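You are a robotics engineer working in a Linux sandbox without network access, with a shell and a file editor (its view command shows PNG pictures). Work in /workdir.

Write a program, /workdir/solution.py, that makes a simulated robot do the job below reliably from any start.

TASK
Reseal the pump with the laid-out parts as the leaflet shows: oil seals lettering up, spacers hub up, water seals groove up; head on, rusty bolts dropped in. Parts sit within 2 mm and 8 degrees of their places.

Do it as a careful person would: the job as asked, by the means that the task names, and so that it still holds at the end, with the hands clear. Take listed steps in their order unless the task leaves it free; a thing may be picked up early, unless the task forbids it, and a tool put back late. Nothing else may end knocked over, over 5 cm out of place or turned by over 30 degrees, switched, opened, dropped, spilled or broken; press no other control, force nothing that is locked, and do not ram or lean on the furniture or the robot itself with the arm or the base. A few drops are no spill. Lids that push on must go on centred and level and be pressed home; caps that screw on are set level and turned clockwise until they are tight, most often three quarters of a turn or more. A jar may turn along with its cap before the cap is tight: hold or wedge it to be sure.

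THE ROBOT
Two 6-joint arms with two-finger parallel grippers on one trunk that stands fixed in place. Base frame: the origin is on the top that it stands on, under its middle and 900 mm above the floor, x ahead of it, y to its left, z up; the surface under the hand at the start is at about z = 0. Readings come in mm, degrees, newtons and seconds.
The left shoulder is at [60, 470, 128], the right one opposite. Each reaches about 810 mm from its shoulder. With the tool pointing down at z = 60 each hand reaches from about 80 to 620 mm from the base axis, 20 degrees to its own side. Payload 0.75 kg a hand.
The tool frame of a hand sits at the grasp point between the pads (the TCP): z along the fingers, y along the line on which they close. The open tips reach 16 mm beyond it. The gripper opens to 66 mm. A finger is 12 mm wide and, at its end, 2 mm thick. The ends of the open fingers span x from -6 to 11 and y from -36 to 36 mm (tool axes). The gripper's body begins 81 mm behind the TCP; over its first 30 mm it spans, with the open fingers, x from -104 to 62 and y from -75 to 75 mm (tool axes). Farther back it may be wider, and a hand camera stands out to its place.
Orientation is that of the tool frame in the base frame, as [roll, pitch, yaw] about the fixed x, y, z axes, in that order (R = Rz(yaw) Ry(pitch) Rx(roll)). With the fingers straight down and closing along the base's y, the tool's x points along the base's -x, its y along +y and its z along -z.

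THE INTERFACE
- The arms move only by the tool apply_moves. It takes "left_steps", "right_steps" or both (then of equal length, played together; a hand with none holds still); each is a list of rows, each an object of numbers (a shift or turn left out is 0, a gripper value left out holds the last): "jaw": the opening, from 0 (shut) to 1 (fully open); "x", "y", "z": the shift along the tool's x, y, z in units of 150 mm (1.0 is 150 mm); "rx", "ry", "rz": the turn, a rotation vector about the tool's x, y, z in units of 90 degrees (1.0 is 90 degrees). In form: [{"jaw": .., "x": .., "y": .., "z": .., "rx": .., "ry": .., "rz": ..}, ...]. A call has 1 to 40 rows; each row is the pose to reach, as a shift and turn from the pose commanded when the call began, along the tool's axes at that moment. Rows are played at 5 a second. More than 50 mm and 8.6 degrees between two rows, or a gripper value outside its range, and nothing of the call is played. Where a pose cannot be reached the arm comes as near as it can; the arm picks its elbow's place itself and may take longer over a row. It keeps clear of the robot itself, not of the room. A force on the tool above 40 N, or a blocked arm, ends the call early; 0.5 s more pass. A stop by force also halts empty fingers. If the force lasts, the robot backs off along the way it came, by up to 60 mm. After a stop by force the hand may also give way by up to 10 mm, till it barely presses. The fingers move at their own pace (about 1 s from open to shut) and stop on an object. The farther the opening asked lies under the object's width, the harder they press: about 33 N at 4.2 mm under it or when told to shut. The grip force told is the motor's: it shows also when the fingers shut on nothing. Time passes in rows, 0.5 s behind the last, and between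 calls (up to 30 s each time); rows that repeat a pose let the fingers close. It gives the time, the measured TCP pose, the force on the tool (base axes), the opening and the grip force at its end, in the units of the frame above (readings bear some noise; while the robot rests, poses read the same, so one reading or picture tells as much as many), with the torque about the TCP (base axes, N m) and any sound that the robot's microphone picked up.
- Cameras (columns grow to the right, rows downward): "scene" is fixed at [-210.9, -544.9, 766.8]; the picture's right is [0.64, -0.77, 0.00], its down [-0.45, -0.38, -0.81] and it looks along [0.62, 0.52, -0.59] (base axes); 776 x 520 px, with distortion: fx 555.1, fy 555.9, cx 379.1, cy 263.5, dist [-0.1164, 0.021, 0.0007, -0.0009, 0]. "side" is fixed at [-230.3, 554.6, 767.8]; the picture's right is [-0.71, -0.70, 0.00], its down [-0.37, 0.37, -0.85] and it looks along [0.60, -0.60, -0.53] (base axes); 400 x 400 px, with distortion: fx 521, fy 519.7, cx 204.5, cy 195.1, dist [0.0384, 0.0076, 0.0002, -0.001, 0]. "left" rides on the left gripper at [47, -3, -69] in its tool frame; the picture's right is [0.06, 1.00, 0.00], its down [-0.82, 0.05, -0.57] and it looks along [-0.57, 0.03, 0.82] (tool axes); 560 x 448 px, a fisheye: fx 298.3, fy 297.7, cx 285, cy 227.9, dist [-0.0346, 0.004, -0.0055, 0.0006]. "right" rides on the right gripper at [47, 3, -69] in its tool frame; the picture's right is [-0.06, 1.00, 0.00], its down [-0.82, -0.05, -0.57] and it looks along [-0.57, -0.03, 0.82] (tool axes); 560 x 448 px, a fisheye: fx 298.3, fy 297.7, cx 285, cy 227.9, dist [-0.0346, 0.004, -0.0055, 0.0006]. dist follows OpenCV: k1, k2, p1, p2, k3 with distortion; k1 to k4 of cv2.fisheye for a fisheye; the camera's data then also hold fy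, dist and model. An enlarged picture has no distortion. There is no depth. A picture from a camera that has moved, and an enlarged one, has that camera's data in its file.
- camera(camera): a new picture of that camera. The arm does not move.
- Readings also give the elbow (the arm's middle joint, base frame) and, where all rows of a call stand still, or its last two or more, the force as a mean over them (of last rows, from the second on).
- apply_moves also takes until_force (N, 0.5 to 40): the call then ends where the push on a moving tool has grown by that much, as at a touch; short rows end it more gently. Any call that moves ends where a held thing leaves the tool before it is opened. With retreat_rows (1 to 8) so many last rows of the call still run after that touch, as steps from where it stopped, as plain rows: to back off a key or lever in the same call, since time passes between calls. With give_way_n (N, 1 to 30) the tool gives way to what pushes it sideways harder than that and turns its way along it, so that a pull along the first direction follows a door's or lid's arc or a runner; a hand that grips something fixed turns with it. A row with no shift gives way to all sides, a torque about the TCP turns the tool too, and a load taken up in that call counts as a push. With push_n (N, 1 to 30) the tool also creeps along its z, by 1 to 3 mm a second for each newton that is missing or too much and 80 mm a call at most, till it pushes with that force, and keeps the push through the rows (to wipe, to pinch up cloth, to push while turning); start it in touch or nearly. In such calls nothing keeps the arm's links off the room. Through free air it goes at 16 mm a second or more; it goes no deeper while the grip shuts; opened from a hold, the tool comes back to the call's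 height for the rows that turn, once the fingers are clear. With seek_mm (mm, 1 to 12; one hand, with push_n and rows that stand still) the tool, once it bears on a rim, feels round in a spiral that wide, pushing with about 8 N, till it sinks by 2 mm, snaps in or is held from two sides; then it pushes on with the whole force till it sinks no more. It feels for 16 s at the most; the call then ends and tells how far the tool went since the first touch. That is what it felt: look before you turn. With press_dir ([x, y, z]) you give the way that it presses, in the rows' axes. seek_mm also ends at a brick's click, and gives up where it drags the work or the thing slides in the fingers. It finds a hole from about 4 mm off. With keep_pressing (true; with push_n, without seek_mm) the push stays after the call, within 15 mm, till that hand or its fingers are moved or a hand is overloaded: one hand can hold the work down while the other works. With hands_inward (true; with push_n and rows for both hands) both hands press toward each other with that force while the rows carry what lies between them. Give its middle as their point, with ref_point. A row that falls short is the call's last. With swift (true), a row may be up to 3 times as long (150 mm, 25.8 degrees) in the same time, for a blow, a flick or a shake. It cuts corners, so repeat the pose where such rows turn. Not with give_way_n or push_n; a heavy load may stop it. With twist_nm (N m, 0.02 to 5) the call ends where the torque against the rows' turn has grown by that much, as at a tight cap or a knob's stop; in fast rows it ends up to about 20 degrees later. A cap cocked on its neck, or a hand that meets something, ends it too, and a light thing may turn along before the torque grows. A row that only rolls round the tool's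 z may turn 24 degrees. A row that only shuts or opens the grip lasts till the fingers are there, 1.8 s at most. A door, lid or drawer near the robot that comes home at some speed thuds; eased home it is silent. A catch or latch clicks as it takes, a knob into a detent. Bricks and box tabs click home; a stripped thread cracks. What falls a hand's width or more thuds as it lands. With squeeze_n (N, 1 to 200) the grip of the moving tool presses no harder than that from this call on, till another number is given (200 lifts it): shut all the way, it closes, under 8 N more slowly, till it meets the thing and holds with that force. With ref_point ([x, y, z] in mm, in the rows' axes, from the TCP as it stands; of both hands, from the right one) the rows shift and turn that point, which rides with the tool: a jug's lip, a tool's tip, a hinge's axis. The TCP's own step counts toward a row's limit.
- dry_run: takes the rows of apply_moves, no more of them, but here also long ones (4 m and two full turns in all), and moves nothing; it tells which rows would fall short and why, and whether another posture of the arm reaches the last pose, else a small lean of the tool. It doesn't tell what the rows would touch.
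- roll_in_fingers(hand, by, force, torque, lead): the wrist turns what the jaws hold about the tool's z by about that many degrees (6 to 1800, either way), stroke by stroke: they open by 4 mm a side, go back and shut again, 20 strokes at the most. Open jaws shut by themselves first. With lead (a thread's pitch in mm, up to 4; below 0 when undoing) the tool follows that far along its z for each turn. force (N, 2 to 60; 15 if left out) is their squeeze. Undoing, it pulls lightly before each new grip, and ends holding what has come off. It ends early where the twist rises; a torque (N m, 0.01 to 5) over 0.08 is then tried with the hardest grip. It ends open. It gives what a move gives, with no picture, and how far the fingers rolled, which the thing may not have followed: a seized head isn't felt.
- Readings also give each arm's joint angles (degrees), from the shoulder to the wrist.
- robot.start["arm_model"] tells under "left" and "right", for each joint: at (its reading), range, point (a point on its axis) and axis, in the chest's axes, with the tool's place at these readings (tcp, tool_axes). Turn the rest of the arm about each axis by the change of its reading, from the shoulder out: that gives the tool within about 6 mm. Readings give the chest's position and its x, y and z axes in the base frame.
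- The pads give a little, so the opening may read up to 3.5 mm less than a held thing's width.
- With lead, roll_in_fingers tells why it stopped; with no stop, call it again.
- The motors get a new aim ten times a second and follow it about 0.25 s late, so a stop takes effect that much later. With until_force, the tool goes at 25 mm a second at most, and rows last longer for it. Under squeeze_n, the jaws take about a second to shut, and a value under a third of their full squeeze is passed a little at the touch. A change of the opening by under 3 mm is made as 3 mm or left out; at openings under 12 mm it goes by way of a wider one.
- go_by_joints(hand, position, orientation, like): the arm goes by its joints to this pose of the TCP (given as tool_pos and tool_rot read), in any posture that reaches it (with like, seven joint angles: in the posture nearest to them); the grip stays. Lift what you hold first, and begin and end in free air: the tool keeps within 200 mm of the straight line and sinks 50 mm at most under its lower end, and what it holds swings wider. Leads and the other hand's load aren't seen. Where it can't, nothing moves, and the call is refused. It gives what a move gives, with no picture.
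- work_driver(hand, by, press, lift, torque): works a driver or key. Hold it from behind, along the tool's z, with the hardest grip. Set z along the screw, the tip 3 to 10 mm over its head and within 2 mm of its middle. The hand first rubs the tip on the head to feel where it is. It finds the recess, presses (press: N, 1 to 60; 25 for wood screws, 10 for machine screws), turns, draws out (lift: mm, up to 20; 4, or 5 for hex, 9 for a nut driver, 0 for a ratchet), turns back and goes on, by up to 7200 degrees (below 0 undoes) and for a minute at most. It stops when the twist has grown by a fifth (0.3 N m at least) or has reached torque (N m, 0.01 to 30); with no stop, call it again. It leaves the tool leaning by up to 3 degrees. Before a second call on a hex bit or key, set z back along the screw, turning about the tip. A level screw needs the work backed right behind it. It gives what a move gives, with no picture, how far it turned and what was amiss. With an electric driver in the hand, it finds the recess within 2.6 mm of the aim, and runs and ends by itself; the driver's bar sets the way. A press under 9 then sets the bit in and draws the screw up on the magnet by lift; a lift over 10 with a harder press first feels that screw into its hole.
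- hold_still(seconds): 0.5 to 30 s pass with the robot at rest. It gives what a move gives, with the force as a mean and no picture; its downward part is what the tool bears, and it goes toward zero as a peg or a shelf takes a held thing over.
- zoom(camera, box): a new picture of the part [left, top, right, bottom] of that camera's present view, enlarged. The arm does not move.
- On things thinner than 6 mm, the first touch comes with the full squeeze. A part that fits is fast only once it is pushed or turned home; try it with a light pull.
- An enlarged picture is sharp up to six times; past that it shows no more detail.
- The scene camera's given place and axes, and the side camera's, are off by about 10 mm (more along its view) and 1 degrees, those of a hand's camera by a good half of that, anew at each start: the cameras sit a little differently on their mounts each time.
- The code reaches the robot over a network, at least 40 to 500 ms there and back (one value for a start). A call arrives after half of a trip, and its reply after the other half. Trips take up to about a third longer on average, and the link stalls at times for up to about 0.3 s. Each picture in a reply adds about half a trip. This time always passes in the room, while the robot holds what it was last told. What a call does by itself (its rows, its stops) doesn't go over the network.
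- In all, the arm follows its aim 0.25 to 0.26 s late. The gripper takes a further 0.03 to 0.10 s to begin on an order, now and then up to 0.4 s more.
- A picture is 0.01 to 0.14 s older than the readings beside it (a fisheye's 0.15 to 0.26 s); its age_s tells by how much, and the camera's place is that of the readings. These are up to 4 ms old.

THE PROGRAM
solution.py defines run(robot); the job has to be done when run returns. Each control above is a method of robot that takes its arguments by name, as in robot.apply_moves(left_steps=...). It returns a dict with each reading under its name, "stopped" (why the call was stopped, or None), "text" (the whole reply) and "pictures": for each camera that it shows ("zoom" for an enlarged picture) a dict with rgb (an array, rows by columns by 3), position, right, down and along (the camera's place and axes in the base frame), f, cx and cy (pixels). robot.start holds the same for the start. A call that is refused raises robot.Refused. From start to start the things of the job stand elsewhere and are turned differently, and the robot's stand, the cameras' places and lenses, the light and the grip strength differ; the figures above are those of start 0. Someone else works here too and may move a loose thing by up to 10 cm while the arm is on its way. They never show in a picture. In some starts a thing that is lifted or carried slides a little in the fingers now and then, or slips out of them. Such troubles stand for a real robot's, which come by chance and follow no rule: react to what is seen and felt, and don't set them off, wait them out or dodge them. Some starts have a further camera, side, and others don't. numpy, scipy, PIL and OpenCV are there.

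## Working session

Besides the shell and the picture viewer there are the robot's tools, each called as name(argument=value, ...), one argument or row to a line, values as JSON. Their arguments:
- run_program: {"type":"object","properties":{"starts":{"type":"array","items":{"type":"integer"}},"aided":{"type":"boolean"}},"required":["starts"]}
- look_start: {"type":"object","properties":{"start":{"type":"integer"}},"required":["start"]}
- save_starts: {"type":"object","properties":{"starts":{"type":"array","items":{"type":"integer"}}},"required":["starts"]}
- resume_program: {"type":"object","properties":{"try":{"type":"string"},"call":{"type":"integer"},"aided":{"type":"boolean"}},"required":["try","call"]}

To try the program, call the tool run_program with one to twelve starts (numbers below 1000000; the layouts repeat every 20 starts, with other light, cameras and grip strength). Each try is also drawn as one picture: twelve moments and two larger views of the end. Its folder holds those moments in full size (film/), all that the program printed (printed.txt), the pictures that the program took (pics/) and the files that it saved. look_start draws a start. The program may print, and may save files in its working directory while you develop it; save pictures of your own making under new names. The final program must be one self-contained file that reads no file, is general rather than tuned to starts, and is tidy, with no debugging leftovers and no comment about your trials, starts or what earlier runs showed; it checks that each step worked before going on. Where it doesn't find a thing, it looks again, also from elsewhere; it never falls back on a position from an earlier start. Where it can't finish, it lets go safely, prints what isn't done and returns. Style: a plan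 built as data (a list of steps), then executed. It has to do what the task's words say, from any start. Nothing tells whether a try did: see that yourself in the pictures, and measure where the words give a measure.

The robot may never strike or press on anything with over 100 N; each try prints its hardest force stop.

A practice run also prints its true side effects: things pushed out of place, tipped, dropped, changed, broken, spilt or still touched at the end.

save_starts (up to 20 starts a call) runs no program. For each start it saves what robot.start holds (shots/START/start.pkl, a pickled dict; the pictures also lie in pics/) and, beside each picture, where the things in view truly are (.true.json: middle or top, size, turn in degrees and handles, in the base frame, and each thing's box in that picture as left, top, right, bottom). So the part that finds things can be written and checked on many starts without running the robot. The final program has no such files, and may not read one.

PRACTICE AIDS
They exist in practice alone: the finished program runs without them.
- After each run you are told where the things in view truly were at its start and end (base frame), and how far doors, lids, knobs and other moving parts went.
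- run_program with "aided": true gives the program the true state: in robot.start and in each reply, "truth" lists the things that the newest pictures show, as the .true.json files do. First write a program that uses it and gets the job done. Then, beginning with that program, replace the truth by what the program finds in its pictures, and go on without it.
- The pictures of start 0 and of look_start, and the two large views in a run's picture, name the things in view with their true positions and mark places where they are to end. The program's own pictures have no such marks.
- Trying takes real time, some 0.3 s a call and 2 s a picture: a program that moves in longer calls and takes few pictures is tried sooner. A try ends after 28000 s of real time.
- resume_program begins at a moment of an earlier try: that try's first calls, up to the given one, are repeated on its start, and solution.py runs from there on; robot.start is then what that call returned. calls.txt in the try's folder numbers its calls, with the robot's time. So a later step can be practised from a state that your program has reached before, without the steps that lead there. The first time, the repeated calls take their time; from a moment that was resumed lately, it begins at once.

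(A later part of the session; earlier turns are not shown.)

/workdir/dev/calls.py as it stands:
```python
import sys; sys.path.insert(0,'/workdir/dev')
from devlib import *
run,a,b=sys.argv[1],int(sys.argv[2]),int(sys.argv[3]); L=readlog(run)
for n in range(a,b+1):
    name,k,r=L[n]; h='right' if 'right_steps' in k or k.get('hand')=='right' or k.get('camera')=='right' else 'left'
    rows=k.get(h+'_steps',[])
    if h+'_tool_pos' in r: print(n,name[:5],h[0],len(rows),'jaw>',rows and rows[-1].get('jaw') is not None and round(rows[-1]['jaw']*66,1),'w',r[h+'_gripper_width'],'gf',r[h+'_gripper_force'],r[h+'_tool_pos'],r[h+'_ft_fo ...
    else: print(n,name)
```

```bash
cd /workdir; cat dev/src/i_rings.py; grep -n "" runs/036_start64/out.txt | sed -n '/STEP water seal on plunger 3\|STEP water seal 3/,$p' | cut -c1-230 | head -90; grep -n "STEP" runs/036_start64/out.txt
```

```text
# ---------------------------------------------------------------- fitting the rings

SEATS = {"oil seal": 0.0, "spacer": 4.6}  # above the pump's top
SPACER_HEIGHT = 8.1
# The way of a ring onto a plunger's top: mm toward its low side, mm up, degrees of tilt.
HOOK = [(2.2, 3.5, 30), (2.2, -1.2, 30), (-1.8, -1.2, 30), (-1.8, -2, 15), (-1.3, -2.8, 0)]


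class RingFitter(Handler):
    """Puts rings on the plungers."""

    def seat(self, part, index):
        z = self.spacer_tops[index] if part.kind == "water seal" else self.pump.p[2] + SEATS[part.shape]
        return np.r_[self.plungers[index, :2], z]

    def along_pump(self, lean=0.0):
        """The attitude in which the fingers close across the row of plungers."""
        return attitude(heading(-self.pump.rot[:, 1]), lean)

    def ring_over(self, part, index, beyond, up, tilt):
        """The tool's pose that holds a ring beyond and above a plunger's top, its far side tilted down."""
        ahead = -self.pump.rot[:, 1]
        rot = self.along_pump(math.degrees(math.asin(part.hold.rot[0, 2])))
        rot = turn(np.cross(UP, ahead) * tilt) @ swing(rot @ part.hold.rot[:, 2], UP) @ rot
        return pose_at(self.plungers[index] + beyond * ahead + up * UP, part.hold.p, rot)

    def take_aim(self, part, index, tilt, heights):
        """Measure the held ring and its plunger, whose top is at one of these heights, in one picture."""
        arm = self.left
        for _ in range(3):
            if part.hold is None:
                self.fetch(part)
            self.go(arm, self.ring_over(part, index, 16, 16, tilt), load=load_points(part))
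            self.check_held(part, arm)
            picture = arm.zoom([self.plungers[index], arm.true_pose()(part.hold.p)], 15)
            share = self.measure_hold(part, arm, picture)
            if share > WELL_SEEN and suits_fitting(part):
                top = np.r_[self.plungers[index, :2], self.pump.p[2]]
                fit = see_plunger(picture, top, self.seat(part, index)[2], heights)
                note("plunger", index, self.pump.inv()(fit.pose.p), fit.share)
                if fit.share > 0.3:
                    self.plungers[index] = fit.pose.p
                return
            self.put_down(part, arm)
        raise Lost("the %s does not stay in the fingers" % part.kind)

    def hook_on(self, part, index):
        """Hook the bore of a tilted ring over its plunger and level it; gives whether it then slides down."""
        arm, top, at = self.left, self.plungers[index], partial(self.ring_over, part, index)
        beyond, _, tilt = HOOK[0]
        arm.move(at(beyond, 13, tilt), at(beyond, 9, tilt), pace=6)
        arm.align(part.hold.p, at(*HOOK[1])(part.hold.p), 0.8, 4)
        stop = self.pump.p[2] + PLUNGER_STOP - top[2]
        arm.move(*[at(*step) for step in HOOK], at(0, stop - 8, 0), pace=1.5, rest=2)
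        felt = arm.true_pose()(part.hold.p) - top
        share = self.measure_hold(part, arm, arm.zoom(top, 19), top)
        ring = arm.true_pose() @ part.hold
        note("hooked", felt, ring.p - top, angle_between(ring.rot[:, 2], UP), arm.reading["left_ft_force"])
        return (share >= HELD and max(felt[2], ring.p[2] - top[2]) < stop - 4.2 and radial(ring.p - top) < 3
                and angle_between(ring.rot[:, 2], UP) < 15)

    def look_at_seat(self, part, index):
        """Find a ring on its plunger; gives its offset from its seat and its tilt."""
        arm, top, seat = self.left, self.plungers[index], self.seat(part, index)
        middle = (seat + top) / 2
        for yaw in (0, 40, -30):
            arm.move(pose_at(middle, TIP + 38 * unit(TIP - arm.mount.p), rot_z(yaw) @ self.along_pump(-5)), jaw=40, pace=12)
            fit = see_threaded_ring(arm.zoom(middle, 22), part.shape, top, seat[2])
            offset, tilt = fit.pose.p - seat, angle_between(fit.pose.rot[:, 2], UP)
            note("RESULT", part.kind, index, offset, "tilt", tilt, int(heading(fit.pose.rot[:, 2])), fit.share)
            if fit.share > 0.45:
                part.pose = fit.pose
                return offset, tilt
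        raise Lost("the %s is not on its plunger" % part.kind)

    def take_off(self, part):
        """Take a ring that sits askew, the fingers closing along the line about which it is tilted."""
        arm, axis, yaw = self.left, part.pose.rot[:, 2], heading(-self.pump.rot[:, 1])
        width, opening, level, _, _ = grip_of(part)
        if angle_between(axis, UP) > 8:
            yaw = min(heading(axis), heading(-axis), key=lambda way: abs(wrap(way - yaw - 40)))
        rot = swing(UP, unit(axis + UP) if angle_between(axis, UP) > 15 else axis) @ attitude(yaw)
        goal = pose_at(part.pose.p + level * axis, TIP, rot)
        arm.move(goal.shifted(28 * UP), goal.shifted(10 * UP), jaw=min(opening, width + 7), pace=10)
        arm.align(TIP, goal(TIP), 0.6)
        arm.lower(TIP, goal(TIP)[2], urges=1)
        return self.take(part, arm) >= HELD

    def thread_ring(self, part, index):
        """Bring an oil seal or a spacer down its plunger; the fingers open only at the seat."""
        arm, on_plunger = self.left, False
        if part.kind == "oil seal":
            self.push_in_plunger(index, self.pump.p[2] + PLUNGER_STOP)
        for attempt in range(8):
            if not on_plunger:
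                self.take_aim(part, index, 11, np.arange(13.5, 22.6 if attempt else 15.1, 0.75))
                if self.hook_on(part, index):
                    arm.rise(self.seat(part, index)[2] - 2 - arm.true_pose()(part.hold.p)[2], 3, rest=2)
                    note("seat", arm.true_pose()(part.hold.p) - self.seat(part, index), arm.reading["left_ft_force"])
                elif self.is_gripped(part, arm):
                    arm.rise(22)
                    if self.is_gripped(part, arm):
                        continue
                self.release(part, arm, max(self.plungers[index, 2] + 6 - arm.true_pose()(TIP)[2], 5))
            offset, tilt = self.look_at_seat(part, index)
            if offset[2] < 3 and radial(offset) < 2 and tilt < 8:
                self.spacer_tops[index] = part.pose.p[2] + SPACER_HEIGHT
                return
            on_plunger = not self.take_off(part)
        raise Failed("the %s does not go onto its plunger" % part.kind)

    def push_in_plunger(self, index, stop):
        """A plunger that stands far out gives way under a hard ring and wedges a soft one."""
        arm, top = self.left, self.plungers[index]
        self.go(arm, pose_at(np.r_[top[:2], self.pump.p[2] + 28], TIP, self.along_pump()), 0)
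        for push in (7, 10, 14):
            arm.lower(TIP, stop - push, 2, rest=3)
            note("pushed in", index, arm.true_pose()(TIP) - np.r_[top[:2], stop], arm.reading["left_ft_force"])
            if arm.true_pose()(TIP)[2] < stop + 1.2:
                break
        top[2] = stop
        arm.rise(14)

    def lay_on(self, part, index):
        """Set a level ring down on its seat; the hand gives way outward as it bears down."""
        arm, seat = self.left, self.seat(part, index)
        goal = self.ring_over(part, index, 0, seat[2] - self.plungers[index, 2], 0)
        arm.follow([(arm.above(goal, 16), 6, True), (arm.above(goal, 7), 3, False)])
        drift = 0.5 * unit((seat - arm.kin.shoulder) * [1, 1, 0])
        for landing in range(4):
            if landing:
                arm.lower(part.hold.p, seat[2] + 6)
            arm.align(part.hold.p, seat - drift, 0.45, 8)
            arm.lower(part.hold.p, seat[2] - 1.2, 1.5, rest=2)
            miss = (arm.true_pose()(part.hold.p) - seat) * [1, 1, 0]
            note("laid", arm.true_pose()(part.hold.p) - seat, arm.jaw)
            if norm(miss) < 0.85:
                break
            drift += 0.4 * miss
        self.release(part, arm, 12)

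    def rub_in(self, part, index):
        """Press lightly on a ring that rests on its plunger's edge, and draw it about till it sinks."""
        arm, seat = self.left, self.seat(part, index)
        offset = (part.pose.p - seat) * [1, 1, 0]

        def tips_at(shift, z):
            return pose_at(seat + shift + z * UP, TIP, self.along_pump())

        arm.move(tips_at(offset, 20), tips_at(offset, 12), jaw=15, pace=8)
        arm.align(TIP, seat + offset + 6 * UP, 0.6, 4)
        arm.lower(TIP, seat[2] + 3.2, 1.5)
        note("rub", arm.true_pose()(TIP) - seat, arm.jaw)
        ways = np.r_[[-unit(offset)], spokes(8) @ rot_z(heading(-offset)).T, [0 * UP]]
        arm.move(*[tips_at(2.3 * way, 3.2) for way in ways], pace=1.2)
        note("rubbed", arm.true_pose()(TIP) - seat)
        arm.rise(12)

    def lay_ring(self, part, index):
        """Put a water seal on its spacer, round the end of the plunger."""
        self.push_in_plunger(index, self.spacer_tops[index] + PLUNGER_STOP - SEATS["spacer"] - SPACER_HEIGHT)
        on_plunger = False
        for attempt in range(6):
            if not on_plunger:
                self.take_aim(part, index, 0, [self.plungers[index, 2] - self.pump.p[2]])
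                self.lay_on(part, index)
            for rubs in range(3):
                offset, tilt = self.look_at_seat(part, index)
                slack = 1 + 0.15 * attempt
                if offset[2] < slack and radial(offset) < slack and tilt < 3 * slack:
                    return
                if rubs == 2 or radial(offset) > 1.2:
                    break
                self.rub_in(part, index)
            on_plunger = not self.take_off(part)
        raise Failed("the %s does not go onto its plunger" % part.kind)
124:[349] === STEP water seal on plunger 3 t 748 real 1237 cpu 47
125:[351] pushed in 2 [-0.7   0.42  0.33] [-11.80 6.50 16.20]
126:[355] relocate water seal [ 230.7  -158.69   -1.7 ] [ 0.47  0.22 -0.33] 0.17 0.98 False
127:[357] down [1.52 1.81 0.26] right 20 0 0
128:[357] relaxed
129:[361] hold water seal [ 7.87  0.62 18.8 ] [2.98 0.12 2.05] 12.49 0.17 jaw 19.80
130:[361] not held water seal 19.80
131:[366] relocate water seal [ 230.06 -157.     -1.91] [-0.64  1.69 -0.21] 0.16 0.99 False
132:[369] down [0.43 0.97 0.42] right 20 0 0
133:[369] relaxed
134:[373] hold water seal [ 3.89  0.22 16.86] [-0.42 -0.28 -0.32] 0.47 0.86 jaw 19.80
135:[375] put down [176.63 -51.12  -2.29] [ 1.37  3.1  -0.18]
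136:[380] relocate water seal [176.36 -52.65  -1.23] [-0.27 -1.53  1.06] 0.15 0.97 False
137:[383] down [-0.76 -0.06  0.64] left -160 0 0
138:[386] STOPPED stopped in row 2 (left hand): the held thing left the tool; the commanded pose is now the measured one
139:[390] hold water seal [ 3.63  0.45 16.76] [ 0.01 -0.05 -0.36] 0.21 0.79 jaw 19.40
140:[392] hold water seal [ 1.16  0.34 19.19] [-2.47 -0.11  2.44] 11.47 0.34 jaw 18.90
141:[394] put down [270.77 206.85  -2.29] [ 3.15 -2.78  0.86]
142:[398] relocate water seal [275.99 212.93  -2.29] [ 5.21  6.08 -0.  ] 0.00 0.00 False
143:[398] LOST the water seal is not where it lay
144:[440] spacers []
145:[442] inspect None [329.   -33.    -2.29] [329.66 -31.28  -1.64] 11.71 0.60
146:[444] inspect None [622.   347.    -2.29] [626.35 349.55  -2.23] 0.02 0.07
147:[446] inspect None [622.   235.    -2.29] [621.99 241.7    1.93] 0.07 0.30
148:[446] stock [[water seal [387.52 228.91  94.45]] [water seal [387.8  259.11  94.82]] [oil seal [387.44 258.83  81.8 ]] [oil seal [387.59 288.62  81.64]] [oil seal [387.47 228.48  81.47]] [clean spacer [387.28 289.3   87.51]] [
149:[446] LOST no water seal was found
150:[488] spacers []
151:[490] inspect None [330.   -33.    -2.29] [329.89 -31.51  -2.51] 9.70 0.60
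152:[492] inspect None [316.   -34.    -2.29] [315.12 -31.32   0.3 ] 0.45 0.72
153:[494] inspect None [622.   346.    -2.29] [623.81 339.46  -2.78] 0.03 0.06
154:[496] inspect None [504.   433.    -2.29] [504.1  436.42  -1.58] 0.08 0.26
155:[496] stock [[water seal [387.52 228.91  94.45]] [water seal [387.8  259.11  94.82]] [oil seal [387.44 258.83  81.8 ]] [oil seal [387.59 288.62  81.64]] [oil seal [387.47 228.48  81.47]] [clean spacer [387.28 289.3   87.51]] [
156:[496] LOST no water seal was found
157:[538] spacers []
158:[540] inspect None [330.   -32.    -2.29] [330.32 -31.76  -2.9 ] 9.49 0.63
159:[542] inspect None [316.   -33.    -2.29] [315.19 -30.92   0.61] 0.48 0.72
160:[544] inspect None [622.   348.    -2.29] [625.2  353.05  -2.17] 0.01 0.15
161:[544] stock [[water seal [387.52 228.91  94.45]] [water seal [387.8  259.11  94.82]] [oil seal [387.44 258.83  81.8 ]] [oil seal [387.59 288.62  81.64]] [oil seal [387.47 228.48  81.47]] [clean spacer [387.28 289.3   87.51]] [
162:[544] LOST no water seal was found
163:[544] FAILED Lost('no water seal was found')
164:[546] CHECKPOINT w
165:[546] === STEP head on the pump t 1203 real 1874 cpu 80
166:[549] head [485.22  39.2   -3.21] [ 0.72  0.7  -0.92] 89.91 0.98 42.00 [1.00 1.00 1.00 1.00 0.88 0.97 1.00]
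167:[549] RESULT head [  98.7  -220.3   -82.87] [-0.05 -0.08 90.09]
168:[549] hop left 26 -24 110 [ 55.65  41.07  70.83 -42.37  50.66  80.98]
169:[554] round tower [1.69 0.96 1.05]
170:[557] took head left 26.80 [1.28 1.05 0.88] 30.80 1234.30
171:[558] lifted 30.75 [ 55.75  41.1   65.16 -40.43  54.98  76.88] [-13.30 21.60 -11.10] 25.30
172:[560] swung [162.44  82.97  30.12] [ 79.82  41.06  64.81  -9.4  112.67 167.43] [3.80 -16.50 -13.00] 25.30
173:[561] set down 4.31 [ 79.87  43.01  66.93  -9.19 108.45 168.16] [-0.90 2.90 5.50] 25.30 1249.10
174:[562] set down 4.21 [ 79.86  43.01  66.94  -9.21 108.42 167.99] [-0.40 3.00 5.70] 25.30 1250.90
175:[567] head [161.76  82.54  -0.58] [-0.88 -0.18  2.64] 175.39 0.99 47.02 [1.00 1.00 1.00 1.00 1.00 0.99 0.97]
176:[567] RESULT head [-224.89 -177.96  -80.68] [ -0.13   0.08 175.57]
177:[569] seat [-1.01 -0.38 -0.2 ] [-0.01  0.01  0.07] 0.96 [0.83 1.00 1.00 1.00 0.99]
178:[571] head [161.95  82.44  -0.51] [ 0.18 -0.1   0.07] 175.36 0.99 48.00 [1.00 1.00 1.00 1.00 1.00 0.99 0.97]
179:[576] round tower [0.31 0.94 0.18]
180:[578] took head left 25.50 [0.3  0.81 0.19] 31.50 1288.00
181:[581] head in hand [-0.74  0.75 -0.39] [ 0.11  0.09 -0.09] 0.85 25.30 1299.90
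182:[581] over pump 0 0 [-0.69  0.75 42.93] [-0.15 -0.    0.04] [0.90 -0.50 -4.20]
183:[585] aligned [ 1.24 -0.29 27.27] 1307.60
184:[586] came to [ 3.28 -4.11 15.15] 1310.40
185:[587] head in hand [-0.47  0.47 -2.98] [-0.37  0.06 -0.91] 0.43 25.30 1310.40
186:[587] over pump 0 0 [ 2.43 -4.09 12.02] [-1.37 -1.53 -1.42] [-8.60 4.20 8.10]
187:[588] came to [ 1.65 -1.52 12.99] 1316.60
188:[589] head in hand [0.46 0.58 4.  ] [ 1.51 -0.13 -0.18] 0.42 25.30 1316.60
189:[589] over pump 0 0 [ 1.56 -1.14 16.67] [ 0.99 -1.92 -0.56] [-0.90 -2.90 3.50]
190:[592] aligned [ 1.12  0.68 26.41] 1322.30
191:[593] came to [ 1.67  1.87 13.52] 1325.10
192:[594] head in hand [ 0.3 -0.7  1.1] [-1.42 -0.27 -1.77] 0.52 25.30 1325.10
193:[594] over pump 1.60 0 [ 2.1   1.37 14.08] [-2.26 -1.21 -1.83] [-9.60 7.00 3.90]
194:[597] aligned [ 1.56 -0.32 29.76] 1330.80
195:[598] came to [ 3.29  0.87 17.48] 1333.80
196:[599] head in hand [ -0.01  -0.02 -17.6 ] [-0.49  0.03 -2.24] 0.43 25.10 1333.80
197:[599] over pump -1.60 0 [ 3.34  0.56 -0.41] [-0.84 -0.69 -2.07] [-13.10 9.60 8.20]
198:[604] head [386.62 265.64  80.96] [-2.92  7.29  1.19] -3.43 0.53 7.68 [0.24 0.53 0.51 1.00 0.37 0.50 0.55]
199:[606] head [390.22 266.8   79.44] [ 0.68  8.44 -0.33] -1.56 0.52 38.91 [0.28 0.00 0.36 0.38 1.00 0.41 0.69]
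200:[606] RESULT head [-0.72  5.84  1.17] [ 0.02 -0.07 -3.25]
201:[609] round tower [ 0.22 -0.86 -0.43]
202:[611] took head left 31.70 [-0.94 -2.1  -0.65] 30.60 1359.20
203:[613] head in hand [-1.13  0.45 -1.93] [ 2.31 -0.29 -1.33] 0.36 30.60 1360.80
204:[613] over pump 0 0 [-1.03  6.22  7.06] [-0.27 -0.3  -3.14] [1.90 -1.00 -19.90]
205:[614] came to [ 3.96  5.3  10.36] 1367.50
206:[615] head in hand [ -0.94  -0.33 -15.71] [ 0.59 -0.36 -0.03] 0.38 25.30 1367.50
207:[615] over pump 0 0 [ 4.13  5.03 10.41] [-1.87  0.09  1.03] [-1.00 3.50 3.10]
208:[616] came to [ 2.07  4.2  10.62] 1373.80
209:[617] head in hand [-0.54 -0.72 -0.56] [ 1.15  0.07 -0.36] 0.38 25.10 1373.80
210:[617] over pump 0 0 [ 2.34  4.33 10.58] [-2.37  1.01  0.72] [0.20 3.40 -1.20]
211:[618] came to [ 1.58  3.43 10.7 ] 1380.20
212:[619] head in hand [-0.42  0.15  0.76] [ 1.46 -0.46 -0.1 ] 0.40 25.10 1380.20
213:[619] over pump 1.60 0 [ 1.48  3.33 11.3 ] [-1.55  1.19  0.49] [-4.30 4.90 -2.60]
1:[0] === STEP oil seal on plunger 1 t 0 real 0 cpu 0
23:[91] === STEP oil seal on plunger 2 t 224 real 399 cpu 28
39:[131] === STEP oil seal on plunger 3 t 310 real 511 cpu 30
55:[167] === STEP scuffed spacer on plunger 1 t 393 real 629 cpu 32
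65:[186] === STEP clean spacer on plunger 2 t 430 real 693 cpu 35
75:[204] === STEP clean spacer on plunger 3 t 465 real 756 cpu 38
89:[239] === STEP water seal on plunger 1 t 544 real 880 cpu 42
102:[271] === STEP water seal on plunger 2 t 610 real 990 cpu 44
124:[349] === STEP water seal on plunger 3 t 748 real 1237 cpu 47
165:[546] === STEP head on the pump t 1203 real 1874 cpu 80
```

```bash
cd /workdir; python dev/calls.py 036_start64 382 399 | cut -c1-260; cat runs/036_start64/printed.txt | tail -30; cat dev/multi.py | head -40
```

```text
382 apply l 6 jaw> False w 29.7 gf 0.1 [174.0, -56.2, 19.9] [-3.2, 13.0, 4.7]  []
383 apply l 2 jaw> False w 29.9 gf 0.1 [174.0, -56.3, 19.9] [-2.0, 13.4, 4.9]  []
384 apply l 2 jaw> 19.7 w 20.7 gf 2.8 [174.1, -56.1, 19.9] [-2.5, 13.3, 5.5]  []
385 apply l 2 jaw> 30.0 w 29.0 gf 0.0 [175.0, -58.6, 20.0] [0.8, -2.8, 6.2]  []
386 apply l 2 jaw> 19.2 w 19.6 gf 0.0 [174.6, -57.5, 19.9] [1.1, -6.5, 0.7] stopped in row 2 (left hand): the held thing left the tool;  []
387 go_by r 0 jaw> [] w 27.9 gf 0.1 [272.3, -416.8, 241.0] [-2.8, 0.5, -4.9]  []
388 go_by l 0 jaw> [] w 18.9 gf 0.7 [174.2, -57.0, 20.2] [-3.0, 12.1, -2.5]  []
389 apply l 7 jaw> False w 19.4 gf 2.0 [174.1, -56.2, 38.7] [0.1, -1.0, -8.1]  []
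390 zoom
391 apply l 21 jaw> False w 18.9 gf 0.0 [389.5, 268.1, 131.0] [1.7, -0.6, 5.6]  []
392 zoom
393 apply l 13 jaw> False w 18.9 gf 0.0 [275.2, 202.9, 32.9] [1.2, -1.8, 6.1]  []
394 apply l 6 jaw> False w 18.9 gf 0.0 [272.8, 206.5, 19.1] [-2.4, 2.4, 5.7]  []
395 apply l 2 jaw> 28.0 w 27.5 gf 0.1 [268.8, 205.1, 19.4] [-5.7, 3.3, 8.3]  []
396 apply l 5 jaw> False w 27.9 gf 0.0 [270.0, 206.3, 40.1] [-0.2, 0.2, -9.3]  []
397 apply l 16 jaw> 37.0 w 37.0 gf 0.1 [279.4, 212.3, 38.9] [1.2, -1.1, 6.5]  []
398 zoom
399 apply l 31 jaw> False w 37.0 gf 0.3 [271.2, 418.0, 243.3] [8.2, -3.2, 3.7]  []
........XX calls 802 real 3169 cpu 124 rss 361
import sys; sys.path.insert(0,'/workdir/dev')
from devlib import *
import cv2
cols,sc=int(sys.argv[1]),float(sys.argv[2]); ims=[]
for a in sys.argv[3:]:
    run,sel=a.split(':'); L=readlog(run); ns=[]
    for s in sel.split(','):
        b=s.split('-'); ns+=range(int(b[0]),min(int(b[-1])+1,len(L)))
    for n in ns:
        if L[n][2].get('pictures') and n:
            im=gam(list(dec(L[n][2])['pictures'].values())[0]['rgb']).copy()
            im=cv2.copyMakeBorder(im,0,max(0,560-im.shape[0]),0,max(0,560-im.shape[1]),0)[:560,:560].copy()
            cv2.putText(im,run.split('start')[1]+':'+str(n),(8,34),0,1.2,(0,80,255),3); ims.append(im)
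show(ims,'/tmp/m.png',cols,sc)
```

```bash
cd /workdir; cat dev/src/h_handle.py
```

```text
# ---------------------------------------------------------------- picking up and putting down

# A spacer is taken by its hub, the fingertips resting on its flange. A water seal is too soft for a
# squeeze: the fingers are set a little under its width.
Grip = namedtuple("Grip", "width opening level top squeeze")
GRIPS = {"oil seal": Grip(20.0, 29, 0.2, 1.0, 12), "water seal": Grip(21.0, 30, 0.2, 1.0, None),
         "spacer": Grip(18.5, 23, 2.9, 4.5, 15), "upturned spacer": Grip(25.9, 35, 0.2, 5.0, 12),
         "bolt": Grip(10.0, 19, 0.0, 0.0, FULL_SQUEEZE)}
FITTING_LEANS = {"ring": range(-10, 6, 5), "bolt": [-35]}
CARRYING_LEANS = range(-45, 11, 5)
TURNING_LEANS = (-45, 37)  # a ring that is taken at the one stands on its edge at the other
ROLL_WAY, ROLL_DROP, ROLL_SQUEEZE = 22.0, 11.0, 4.5
HELD, WELL_SEEN = 0.3, 0.5  # shares of a held part's outline


def grip_of(part):
    return GRIPS.get(part.shape) or GRIPS[part.kind]


def grasp_pose(part, yaw, lean, roll=0.0):
    """The tool's pose for taking a part, with the lower corner of the fingertips at their level."""
    rot, sine = turn(roll * rot_z(yaw)[:, 0]) @ attitude(yaw, lean), math.sin(math.radians(lean))
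    if part.kind == "bolt":
        return pose_at(part.pose.p + 0.1 * abs(roll) * UP, TIP + (-3 * sine, 0, -5.4 + 3.3 * abs(sine)), rot)
    shift = 4.8 * np.clip(-sine / 0.57, -1, 1)
    level = grip_of(part).level + (6 - abs(shift)) * abs(sine)
    axis = part.pose.rot[:, 2] if angle_between(part.pose.rot[:, 2], UP) > 7 else UP
    return pose_at(part.pose.p + level * axis, TIP + shift * EX, swing(UP, axis) @ rot)


def load_points(part):
    """The lowest points of a held part, in the tool's frame."""
    return part.hold(np.outer((0, -BOLT_LENGTH), UP) if part.kind == "bolt" else 13 * spokes(4))


def suits_fitting(part):
    """Whether a part points the right way in the fingers."""
    x, y, z = -part.hold.rot[:, 2]
    if part.kind == "bolt":
        return x < 0 and 0.4 < z < 0.85 and abs(y) < 0.25
    return abs(x) < 0.3 and abs(y) < 0.1 and not part.upturned


class Handler(Workcell):
    """Takes rings and bolts from the bench and moves them on it."""

    def best_grasp(self, part, arms, leans):
        """Cost, arm, yaw, lean and roll of the best way to take a part; None if there is none."""
        clearance = Clearance(self.bench, grip_of(part).width + 9, part)
        yaws, rolls = range(-180, 180, 10), [0]
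        if part.kind == "bolt":
            yaws = [heading(-part.pose.rot[:, 2])]
            if leans is CARRYING_LEANS:
                yaws, rolls, leans = yaws + [yaws[0] + 180], range(-18, 19, 6), range(-45, 31, 5)
        options = []
        for arm, yaw, lean, roll in product(arms, yaws, leans, rolls):
            pose = grasp_pose(part, yaw, lean, roll)
            cost = arm.strain(arm.joints(pose)) + 0.12 * abs(lean) + 0.7 * abs(roll)
            options.append((cost, pose, arm, yaw, lean, roll))
        best = cheapest(options, lambda option: clearance.cost(option[1]))
        return best and (best[0],) + best[2:]

    def relocate(self, part, picture, reach=7):
        """Find a part on the bench anew in a close picture; a spacer's outline tells which way up it is."""
        if part.kind.endswith("spacer"):
            fit, other = (see_ring(picture, shape, part.pose, reach) for shape in ("spacer", "upturned spacer"))
            part.upturned = other.share > max(fit.share + 0.15, 0.55)
            fit = other if part.upturned else fit
        elif part.kind == "bolt":
            fit = see_bolt(picture, part.pose, reach)
        else:
            fit = see_ring(picture, part.shape, part.pose, reach)
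        note("relocate", part.kind, fit.pose.p, fit.pose.p - part.pose.p, angle_between(fit.pose.rot[:, 2], UP), fit.share, part.upturned)
        if fit.share < 0.45:
            raise Lost("the %s is not where it lay" % part.kind)
        part.pose = fit.pose

    def hover(self, part, arm, *angles):
        """Look at a part from just behind the pose in which it is taken."""
        goal = grasp_pose(part, *angles)
        back = goal.rot @ unit(arm.mount.p - TIP)
        self.go(arm, goal.shifted(min(22 / back[2], 36) * back), grip_of(part).width + 16)
        self.relocate(part, arm.zoom(part.middle, 30 if part.kind == "bolt" else 22))

    def straddle(self, part, arm, goal):
        """Lower the open fingers round a part. They come down on an arc, so they aim at the part's top."""
        opening, top = grip_of(part).opening, grip_of(part).top
        aim, level = goal.shifted(top * UP), goal(TIP)[2]
        arm.follow([(arm.above(aim, 11 - top / 2), 12, True)], opening)
        arm.align(TIP, aim(TIP), 0.8)
        arm.lower(TIP, level - 0.8 * (part.kind == "bolt"), urges=1)
        if part.shape == "spacer" and arm.true_pose()(TIP)[2] > level + 3.2:
            note("on the hub", arm.true_pose()(TIP) - goal(TIP))
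            arm.lower(TIP, level + 9)  # a finger stands on the hub: open wider and push the hub to the middle
            arm.grip(opening + 7)
            arm.lower(TIP, level + 2.6)
            arm.grip(opening - 1.5)
            arm.lower(TIP, level, urges=1)

    def pick(self, part, arm, yaw, lean, roll):
        """Take a part from the bench; gives how well it is seen in the fingers."""
        if part.kind == "bolt":
            yaw += wrap(2 * (heading(part.pose.rot[:, 2]) - yaw)) / 2
        goal = grasp_pose(part, yaw, lean, roll)
        self.straddle(part, arm, goal)
        note("down", arm.true_pose()(TIP) - goal(TIP), arm.hand, yaw, lean, roll)
        if part.kind == "bolt":  # the fingertips on the bench tell its depth in the picture
            sight, higher = arm.true_pose()(arm.mount.p) - part.pose.p, arm.true_pose()(TIP)[2] - goal(TIP)[2]
            part.pose = part.pose.shifted(sight / sight[2] * np.clip(0.8 * higher - 0.2, -1, 2.5))
        elif self.bench.under(self.bench.room(part), part.pose.p) < 24:
            note("relaxed")
            arm.relax()  # a finger that pressed on a small thing would flick it away as it closes
        return self.take(part, arm)

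    def close_on(self, part, arm):
        width, opening, _, _, squeeze = grip_of(part)
        if squeeze:
            return arm.grip(0, squeeze)
        for under in (1.3, 1.8, 2.4):
            arm.grip(width - under)
            if arm.jaw < width - 0.5:
                return
            arm.grip(opening)

    def take(self, part, arm):
        """Close the fingers on a part that is between them and lift it; gives how surely it is held.

        The opening tells that a bolt is held by its head; a ring is looked at.
        """
        self.close_on(part, arm)
        taken_at = arm.true_pose()
        part.hold = taken_at.inv() @ part.pose
        part.hold.p[1] = TIP[1]
        part.first_hold = part.hold
        arm.move(taken_at.shifted(5 * UP), taken_at.shifted(20 * UP), pace=5)
        share = float(self.is_gripped(part, arm))
        if share and part.kind != "bolt":
            share = self.measure_hold(part, arm, arm.zoom(arm.true_pose()(load_points(part)), 9))
        if share < HELD:
            note("not held", part.kind, arm.jaw)
            if arm.jaw > 0.5:
                arm.move(taken_at.shifted(4 * UP), pace=5)
            self.release(part, arm)
        return share

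    def is_gripped(self, part, arm):
        return arm.jaw > 0.72 * grip_of(part).width

    def check_held(self, part, arm):
        if not self.is_gripped(part, arm):
            part.hold = None
            raise Lost("the %s has slipped out of the fingers" % part.kind)

    def measure_hold(self, part, arm, picture, plunger=None):
        """Measure how a part sits in the fingers; gives how well it is seen."""
        if part.kind == "bolt":
            fit = see_held_bolt(picture, part.hold)
        else:
            fit = see_held_ring(picture, part.shape, part.hold, plunger)
        hold, share = picture.tool.inv() @ fit.pose, fit.share * self.is_gripped(part, arm)
        note("hold", part.kind, hold.p, hold.p - part.hold.p, angle_between(hold.rot[:, 2], part.hold.rot[:, 2]), fit.share, "jaw", arm.jaw)
        if share >= HELD:
            part.hold = hold
        return share

    def release(self, part, arm, rise=20.0):
        width, opening, _, _, _ = grip_of(part)
        arm.grip(max(arm.jaw, width) + min(7, opening - width))
        part.hold = None
        arm.rise(rise, 6)

    def free_spot(self, part, arm):
        """The pose on the bench to which an arm can bring the part it holds and where the left hand takes it well."""
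        room, clearance = self.bench.room(), Clearance(self.bench, grip_of(part).width + 9)
        bolt, here, unhold = part.kind == "bolt", arm.true_pose().p, part.hold.inv()

        def ease(option):
            laid = option[1]
            way = heading(-laid.pose.rot[:, 2]) if bolt else heading(laid.pose.p - self.left.kin.shoulder)
            pose, again = laid.pose @ unhold, grasp_pose(laid, way, -35 * bolt)
            cost = 0.5 * (arm.strain(arm.joints(pose)) + self.left.strain(self.left.joints(again)))
            return cost if cost == math.inf else cost + clearance.cost(pose) + clearance.cost(again)

        options = []
        for x, y in product(range(130, 500, 12), range(-60, 440, 12)):
            spot = vec(x, y, self.level)
            for way in range(0, 360, 30) if self.bench.under(room, spot) > 20 else ():
                laid = Part(part.kind, resting(part.kind, spot, way))
                gap = self.bench.under(room, laid.pose(np.outer((0, -17, -34) if bolt else (0,), UP))).min()
                if gap > 20:
                    options.append((max(0, 38 - gap) + 0.03 * radial(spot - here), laid))
        best = cheapest(options, ease)
        return (best[1] if best else part).pose

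    def put_down(self, part, arm):
        if part.kind == "bolt":  # if it has swivelled, the bench turns it back
            part.hold = part.first_hold
        laid = self.free_spot(part, arm)
        goal = laid @ part.hold.inv()
        self.go(arm, goal.shifted(12 * UP), load=load_points(part))
        arm.lower(TIP, goal(TIP)[2] - 1.5)
        part.pose = Pose(np.r_[arm.true_pose()(part.hold.p)[:2], laid.p[2]], laid.rot)
        note("put down", part.pose.p, (goal(TIP) - arm.true_pose()(TIP)))
        self.release(part, arm)

    def turn_over(self, part, arm):
        """Run a held ring edge first down onto the bench in a light grip: it swivels and tips over."""
        radius, z = TUBES[part.shape][0, 0].mean(0)
        middle = part.hold(z * UP)
        part.hold = pose_at(radius * UP, middle, attitude(0, TURNING_LEANS[1])).inv()
        laid = self.free_spot(part, arm)
        standing, way = laid @ part.hold.inv(), ROLL_WAY * laid.rot[:, 0]
        self.go(arm, standing.shifted(12 * UP - way), load=load_points(part))
        self.check_held(part, arm)
        note("on edge", laid.p, heading(way), heading(laid.p - arm.kin.shoulder), arm.true_pose()(middle) - standing(middle) + way, arm.jaw, arm.q)
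        arm.move(standing.shifted(3 * UP - way), standing.shifted(way - ROLL_DROP * UP), pace=2, rest=2,
                 squeeze_n=ROLL_SQUEEZE)
        note("rolled", (arm.true_pose()(middle) - standing(middle)) @ laid.rot, arm.jaw, arm.reading[arm.hand + "_ft_force"])
        part.pose = Pose(np.r_[arm.true_pose()(middle)[:2], laid.p[2]], LEVEL)
        arm.relax()
        self.release(part, arm)
        picture = self.view(part.middle, 125).zoom(part.middle, 30)
        self.relocate(part, picture, 14)
        if part.kind.endswith("seal"):
            part.upturned = see_seal(picture, part.pose, 3)[1] != part.kind
        note("TURNED", part.kind, part.upturned)

    def choose_grasp(self, part, moves):
        """The arm and its angles for fitting a part or turning it over, or else for moving it to a better spot."""
        if part.upturned:
            direct = self.best_grasp(part, self.arms, TURNING_LEANS[:1])
        else:
            direct = self.best_grasp(part, [self.left], FITTING_LEANS["bolt" if part.kind == "bolt" else "ring"])
        if direct and direct[0] < 15 + 4 * (part.kind == "bolt") + 10 * moves:
            return direct[1:]
        carry = self.best_grasp(part, self.arms, CARRYING_LEANS)
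        if carry is None:
            raise Blocked("no hand can take the %s" % part.kind)
        return (direct if direct and direct[0] < carry[0] + 15 else carry)[1:]

    def fetch(self, part):
        """Get a part into the left hand, held as it has to be for fitting."""
        for moves in range(8):
            grasp, axis, upturned = self.choose_grasp(part, moves), part.pose.rot[:, 2], part.upturned
            self.hover(part, *grasp)
            if axis @ part.pose.rot[:, 2] < 0 or part.upturned != upturned:  # it lies the other way round
                grasp = self.choose_grasp(part, moves)
                self.hover(part, *grasp)
            arm, lean, share = grasp[0], grasp[2], self.pick(part, *grasp)
            if share > WELL_SEEN and arm is self.left and suits_fitting(part):
                return
            if share >= HELD and part.upturned and lean == TURNING_LEANS[0]:
                self.turn_over(part, arm)
            elif share >= HELD:
                self.put_down(part, arm)
        raise Lost("the %s could not be gripped well" % part.kind)
```

```bash
cd /workdir; cat dev/src/g_stock.py dev/src/f_bench.py
```

```text
# ---------------------------------------------------------------- taking stock

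NO_LOAD = np.zeros((0, 3))
SPACERS = ("scuffed spacer", "clean spacer", "clean spacer")


def cheapest(options, surcharge=lambda option: 0.0):
    """Of tuples that begin with a cost, the cheapest with its surcharge added; None if all are infinite."""
    best = (math.inf,)
    for option in sorted(options, key=lambda option: option[0]):
        if option[0] >= best[0]:
            break
        cost = option[0] + surcharge(option)
        if cost < best[0]:
            best = (cost,) + option[1:]
    return best if best[0] < math.inf else None


class Workcell:
    """The two arms and what they know of the bench."""

    def __init__(self, robot):
        self.left, self.right = self.arms = [Arm(robot, hand) for hand in HANDS]
        self.left.other, self.right.other = self.right, self.left
        self.parts, self.bench, self.pump, self.active = [], None, None, None
        self.level, self.surveys = 0.0, 0
        self.spacer_tops, self.bosses, self.bolt_views = {}, {}, {}

    # -- moving about

    def use(self, arm):
        """Get the other arm out of the way."""
        if self.active not in (None, arm):
            park(self.active)
        self.active = arm

    def go(self, arm, goal, jaw=None, load=NO_LOAD, pace=35.0):
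        """Travel to a true pose, as low as the things on the way allow."""
        self.use(arm)
        clearance = Clearance(self.bench, max(arm.jaw, jaw or 0))
        for _ in range(3):
            for height in range(30, 250, 20):
                legs = arm.route(goal, height, pace)
                swing_over = arm.steps(legs[-3][0], legs[-2][0], 12, False)
                if clearance.passes([arm.true_pose(q) for q in swing_over], load):
                    break
            stopped = arm.follow(legs, jaw)
            if not stopped or (stopped == OUT_OF_REACH and norm(arm.true_pose().p - goal.p) < 12):
                return
        raise Failed("the %s arm was stopped on its way" % arm.hand)

    def view(self, point, distance, arms=None, yaws=range(-180, 180, 15), slant=18.0):
        """Bring a hand camera to look at a point from about this slant; gives the arm."""
        def blocked(option):
            _, arm, pose = option
            return 0.0 if clearance.passes([pose], NO_LOAD) and clearance.shows(pose(arm.mount.p), point) else math.inf

        clearance, options = Clearance(self.bench, OPEN), []
        for arm, yaw, lean, aim in product(arms or self.arms, yaws, range(-40, 21, 10), (TIP, TIP + 22 * EX)):
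            sight = unit(aim - arm.mount.p)
            pose = pose_at(point, arm.mount.p + distance * sight, attitude(yaw, lean))
            q = arm.joints(pose)
            if q is not None:
                cost = arm.strain(q) + 0.6 * abs(angle_between(pose.rot @ sight, -UP) - slant)
                options.append((cost + 0.03 * np.abs(q - arm.q).max() + 8 * (arm is not self.active), arm, pose))
        best = cheapest(options, blocked)
        if best is None:
            if distance > 260:
                raise Failed("no hand can get a view of %s" % np.round(point))
            return self.view(point, distance + 30, arms, yaws, slant)
        self.go(best[1], best[2], OPEN)
        return best[1]

    # -- the survey

    def survey(self):
        """Pictures of the whole bench; the first ones calibrate the arms, later ones come from elsewhere."""
        pictures = []
        if self.bench is None:
            for arm in self.arms:
                arm.take_command()
            self.active = self.left
        for arm in reversed(self.arms):
            self.use(arm)
            for pose in survey_poses(arm, self.surveys):
                if self.bench is None:
                    arm.travel(pose, 150)
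                else:
                    while not Clearance(self.bench, OPEN).passes([pose], NO_LOAD):
                        pose = pose.shifted(20 * UP)
                    if arm.margin(arm.joints(pose)) < 3:
                        continue
                    self.go(arm, pose, OPEN)
                pictures.append(arm.look())
        self.surveys += 1
        if self.bench is None:
            calibrate(self.arms, pictures)
        return pictures

    def take_stock(self):
        """Survey the bench and make out the parts that are new or have moved."""
        pictures = self.survey()
        chart = Map(pictures, self.level + 3)
        measured = self.pump is not None
        if not measured:
            middle, yaw, score = chart.pump()
            if score < 0.4:
                raise Lost("the pump was not found")
        pump = self.pump if measured else Pose(middle + PUMP_HEIGHT * UP, rot_z(yaw))
        before = [part for part in self.parts if not part.fitted]
        self.parts = [part for part in self.parts if part.fitted]
        for seen in self.candidates(chart, pump):
            same = [part for part in before if part.kind.endswith(seen.kind) and radial(part.middle - seen.middle) < 7]
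            self.parts.append(same[0] if same else seen)
        self.name_spacers(pictures)
        earlier, self.bench = self.bench, Bench(chart, pump, self.parts)
        if not measured:
            self.measure_pump()
        self.name_seals(earlier)
        self.level_bench()
        self.bench = Bench(chart, self.pump, self.parts)
        note("stock", [(p.kind, p.middle) for p in self.parts])

    def candidates(self, chart, pump):
        """What the map shows of loose parts, clear of the pump and the head."""
        def loose(spot):
            x, y, _ = pump.inv()(spot)
            return (abs(x) > 66 or not -97 < y < 140) and not any((np.abs(head.pose.inv()(spot))[:2] < (32, 68)).all()
                                                                  for head in heads)

        heads, table = [], self.level * UP
        middle, yaw, score = chart.head()
        if score > 0.45 and not self.count("head", fitted=True):
            heads.append(Part("head", Pose(middle + table, rot_z(yaw))))
        parts = list(heads)
        for kind, found, count in (("seal", chart.seals(), 9), ("spacer", chart.spacers(), 3), ("bolt", chart.bolts(), 5)):
            found = [spot for spot in found if loose(spot[0])]
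            for spot in [spot for spot in found if spot[1] > 0.45 * found[0][1]][:count - self.count(kind, fitted=True)]:
                parts.append(Part(kind, resting(kind, spot[0] + table, spot[2] if kind == "bolt" else 0)))
        return parts

    def count(self, kind, fitted=None):
        return sum(part.kind.endswith(kind) and fitted in (None, part.fitted) for part in self.parts)

    def name_spacers(self, pictures):
        """Of the spacers without a name, the dullest is the scuffed one if that is missing."""
        names = list(SPACERS)
        for part in self.parts:
            if part.kind in names:
                names.remove(part.kind)
        nameless = [(brassiness(pictures, part.pose.p), part) for part in self.parts if part.kind == "spacer"]
        note("spacers", [(b, p.pose.p) for b, p in nameless])
        if len(set(names)) == 1 or (len(nameless) == len(names) and not any(math.isnan(b) for b, _ in nameless)):
            for name, (_, part) in zip(names, sorted(nameless, key=lambda pair: pair[0])):
                part.kind = name

    def name_seals(self, earlier):
        """Look at the dark rings from close by, the likeliest first, till six seals are known.

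        A ring that was not on the earlier map and shows the wrong face is a missing seal, fallen upside down.
        """
        fallen = []
        while self.count(" seal") < min(6, self.count("seal")):
            nameless = [part for part in self.parts if part.kind == "seal"]
            part = max(nameless[:6 - self.count(" seal")], key=lambda part: part.pose.p[1])
            fit, kind = see_seal(self.view(part.middle, 125).zoom(part.middle, 22), part.pose, 6)
            note("inspect", kind, part.pose.p, fit.pose.p, angle_between(fit.pose.rot[:, 2], UP), fit.share)
            if kind and self.count(kind) < 3:
                part.kind, part.pose = kind, fit.pose
                continue
            self.parts.remove(part)
            if earlier and fit.share > 0.5 and not earlier.under(earlier.clutter, part.pose(5 * spokes(8))).any():
                fallen.append(part.pose)
        self.parts[:] = [part for part in self.parts if part.kind != "seal"]
        missing = [kind for kind in ("oil seal", "water seal") if self.count(kind) < 3]
        self.parts += [Part(kind, pose, upturned=True) for kind, pose in zip(missing, fallen)]

    def level_bench(self):
        """The seals, which were seen from close by, tell the level of the bench top."""
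        levels = [part.pose.p[2] for part in self.parts if part.kind.endswith("seal") and not part.fitted]
        if len(levels) > 3:
            change = float(np.median(levels)) - self.level
            self.level += change
            for part in self.parts:
                if not part.fitted and not part.kind.endswith("seal"):
                    part.pose = part.pose.shifted(change * UP)

    def measure_pump(self):
        pictures, pump = [], self.bench.pump
        for yaw, slant, reach in ((-90, 17, 24), (-45, 27, 5)):
            self.view(pump.p, 175, [self.left], [heading(pump.rot[:, 0]) + yaw], slant)
            pictures.append(self.left.zoom(pump(np.r_[HOLES, PLUNGERS]), reach + 5))
            fit = see_pump(pictures, pump, reach)
            pump = fit.pose
            note("pump", pump.p, heading(pump.rot[:, 0]), fit.share, [fit.share_of(k) for k in range(6)])
        if fit.share < 0.45:
            raise Lost("the pump's holes and plungers were not made out")
        self.pump = self.bench.pump = pump
        self.plungers = pump(PLUNGERS)
# ---------------------------------------------------------------- what stands on the bench

TRUNK_ROOM = 50.0  # round the robot's own trunk
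PUMP_HEIGHT = 81.0
PUMP_BOXES = [(-66, 66, -97, 97, 14), (-45, 45, -68, 68, 82), (-8, 8, -38, 38, 103), (-50, 50, 68, 135, 100)]
HEAD_BOXES = [(-30, 30, -67, 67, 25), (-10, 10, -67, 67, 48), (-11, 11, -42, 42, 58)]


class Part:
    """A loose part: where it lies, or how a hand holds it."""

    def __init__(self, kind, pose, upturned=False):
        self.kind, self.pose, self.upturned = kind, pose, upturned
        self.fitted = False
        self.hold = self.first_hold = None

    @property
    def shape(self):
        shape = "spacer" if self.kind.endswith("spacer") else self.kind
        return "upturned " + shape if self.upturned else shape

    @property
    def middle(self):
        return middle_of(self.kind, self.pose)


def disc(radius):
    return cv2.getStructuringElement(cv2.MORPH_ELLIPSE, (2 * radius + 1, 2 * radius + 1))


def finger_points(jaw):
    """Points on the fingers, in the tool's frame."""
    return np.array([TIP + (x * (6 + 0.15 * back), side * (jaw / 2 + out * min(2 + 0.5 * back, 38)), -back)
                     for back in (0, 4, 9, 16, 25, 36, 50, 65, 80) for x in (-1, -0.5, 0, 0.5, 1)
                     for side in (-1, 1) for out in (0, 1)])


BODY = np.array([(x, y, z) for x in np.linspace(-62, 62, 7) for y in np.linspace(-75, 75, 8) for z in (-81, -125)]
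                + [(x, y, z) for x in (-104, -83) for y in (-30, -10, 10, 30) for z in (-81, -125)]
                + [(x, y, z) for x in (30, 50, 70) for y in (-22, 0, 22) for z in (-64, -90)]
                + [(45 * x, 45 * y, z) for x, y, _ in spokes(8) for z in (-160, -200)], float)


class Bench:
    """A map of heights: the pump, the parts and all else that the survey showed."""

    def __init__(self, chart, pump, parts):
        self.low, self.pump, self.parts = chart.low, pump, parts
        self.clutter = np.zeros(chart.dark.shape, np.float32)
        known = cv2.dilate(np.uint8(self.heights() > 0), disc(3))
        brass = cv2.dilate(known, disc(25)) & cv2.dilate(np.uint8(chart.yellow > 0.08), disc(3))
        taken = cv2.morphologyEx(np.uint8(chart.taken()) & ~(known | brass), cv2.MORPH_OPEN, disc(1))
        broad = taken & cv2.dilate(cv2.morphologyEx(taken, cv2.MORPH_OPEN, disc(16)), disc(8))
        rim = np.ones_like(taken)
        rim[1:-35, 1:-1] = chart.views[1:-35, 1:-1] == 0
        self.clutter += np.maximum(7 * taken, 19 * broad)
        self.clutter[(rim & taken) > 0] = 100

    def draw_boxes(self, heights, pose, boxes, foot):
        for x0, x1, y0, y1, top in sorted(boxes, key=lambda box: box[4]):
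            corners = pose([(x0, y0, 0), (x1, y0, 0), (x1, y1, 0), (x0, y1, 0)])[:, :2] - self.low
            cv2.fillConvexPoly(heights, np.int32(np.round(corners[:, ::-1])), float(foot + top))

    def heights(self, but=None):
        heights = self.clutter.copy()
        self.draw_boxes(heights, self.pump, PUMP_BOXES, 0)
        for part in self.parts:
            if part is but or part.hold is not None:
                continue
            if part.kind == "head":
                self.draw_boxes(heights, part.pose, HEAD_BOXES, part.pose.p[2])
                continue
            ends = part.pose(np.outer((0, -34) if part.kind == "bolt" else (0, 0), UP))
            width, top = {"bolt": (9, 5), "spacer": (26, 8)}.get(part.kind.split()[-1], (21, 5))
            layer = np.zeros_like(heights)
            cv2.line(layer, *np.int32(np.round(ends[:, 1::-1] - self.low[::-1])).tolist(), float(ends[0, 2] + top), width)
            heights = np.maximum(heights, layer)
        return heights

    def under(self, image, points):
        """A map's values under these points."""
        index = np.clip(np.round(points[..., :2] - self.low).astype(int), 0, np.array(image.shape) - 1)
        return image[index[..., 0], index[..., 1]]

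    def room(self, but=None):
        """How far each spot lies from the nearest thing and from the map's edge."""
        return ndimage.distance_transform_edt(np.pad(self.heights(but)[1:-1, 1:-1] == 0, 1))


class Clearance:
    """Judges poses of a hand against the heights on the bench."""

    def __init__(self, bench, jaw, but=None):
        self.under, self.heights = bench.under, bench.heights(but)
        self.near = cv2.dilate(self.heights, disc(3))
        self.wide = cv2.dilate(self.heights, disc(10))
        self.fingers = finger_points(jaw)

    def clear(self, points, gap):
        return bool((points[:, 2] > self.under(self.wide, points) + gap).all() and radial(points).min() > TRUNK_ROOM)

    def cost(self, pose):
        """Grows as the fingers come near small things; infinite if the hand would strike something."""
        fingers, body = pose(self.fingers), pose(BODY)
        near = self.under(self.near, fingers)
        if not self.clear(body, 5) or ((near > 12) & (near > fingers[:, 2])).any():
            return math.inf
        height = np.maximum(fingers[:, 2], 0.1)
        return 3.0 * (self.under(self.heights, fingers) > height).sum() + 0.7 * (near > height).sum()

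    def passes(self, poses, load):
        """Whether the hand, and these points of its load, can swing through these poses."""
        return self.clear(np.concatenate([pose(np.r_[self.fingers, BODY, load]) for pose in poses]), 12)

    def shows(self, camera, point):
        """Whether nothing stands between a camera and the neighbourhood of a point."""
        sight = point + np.linspace(0.1, 0.9, 25)[:, None] * (camera - point)
        return bool((self.under(self.wide, sight) < np.maximum(sight[:, 2], 15)).all())
```

```bash
cd /workdir; python dev/multi.py 4 0.7 036_start64:355,361,373,380,390,392,398,442 && echo ok
```

```text
ok
```

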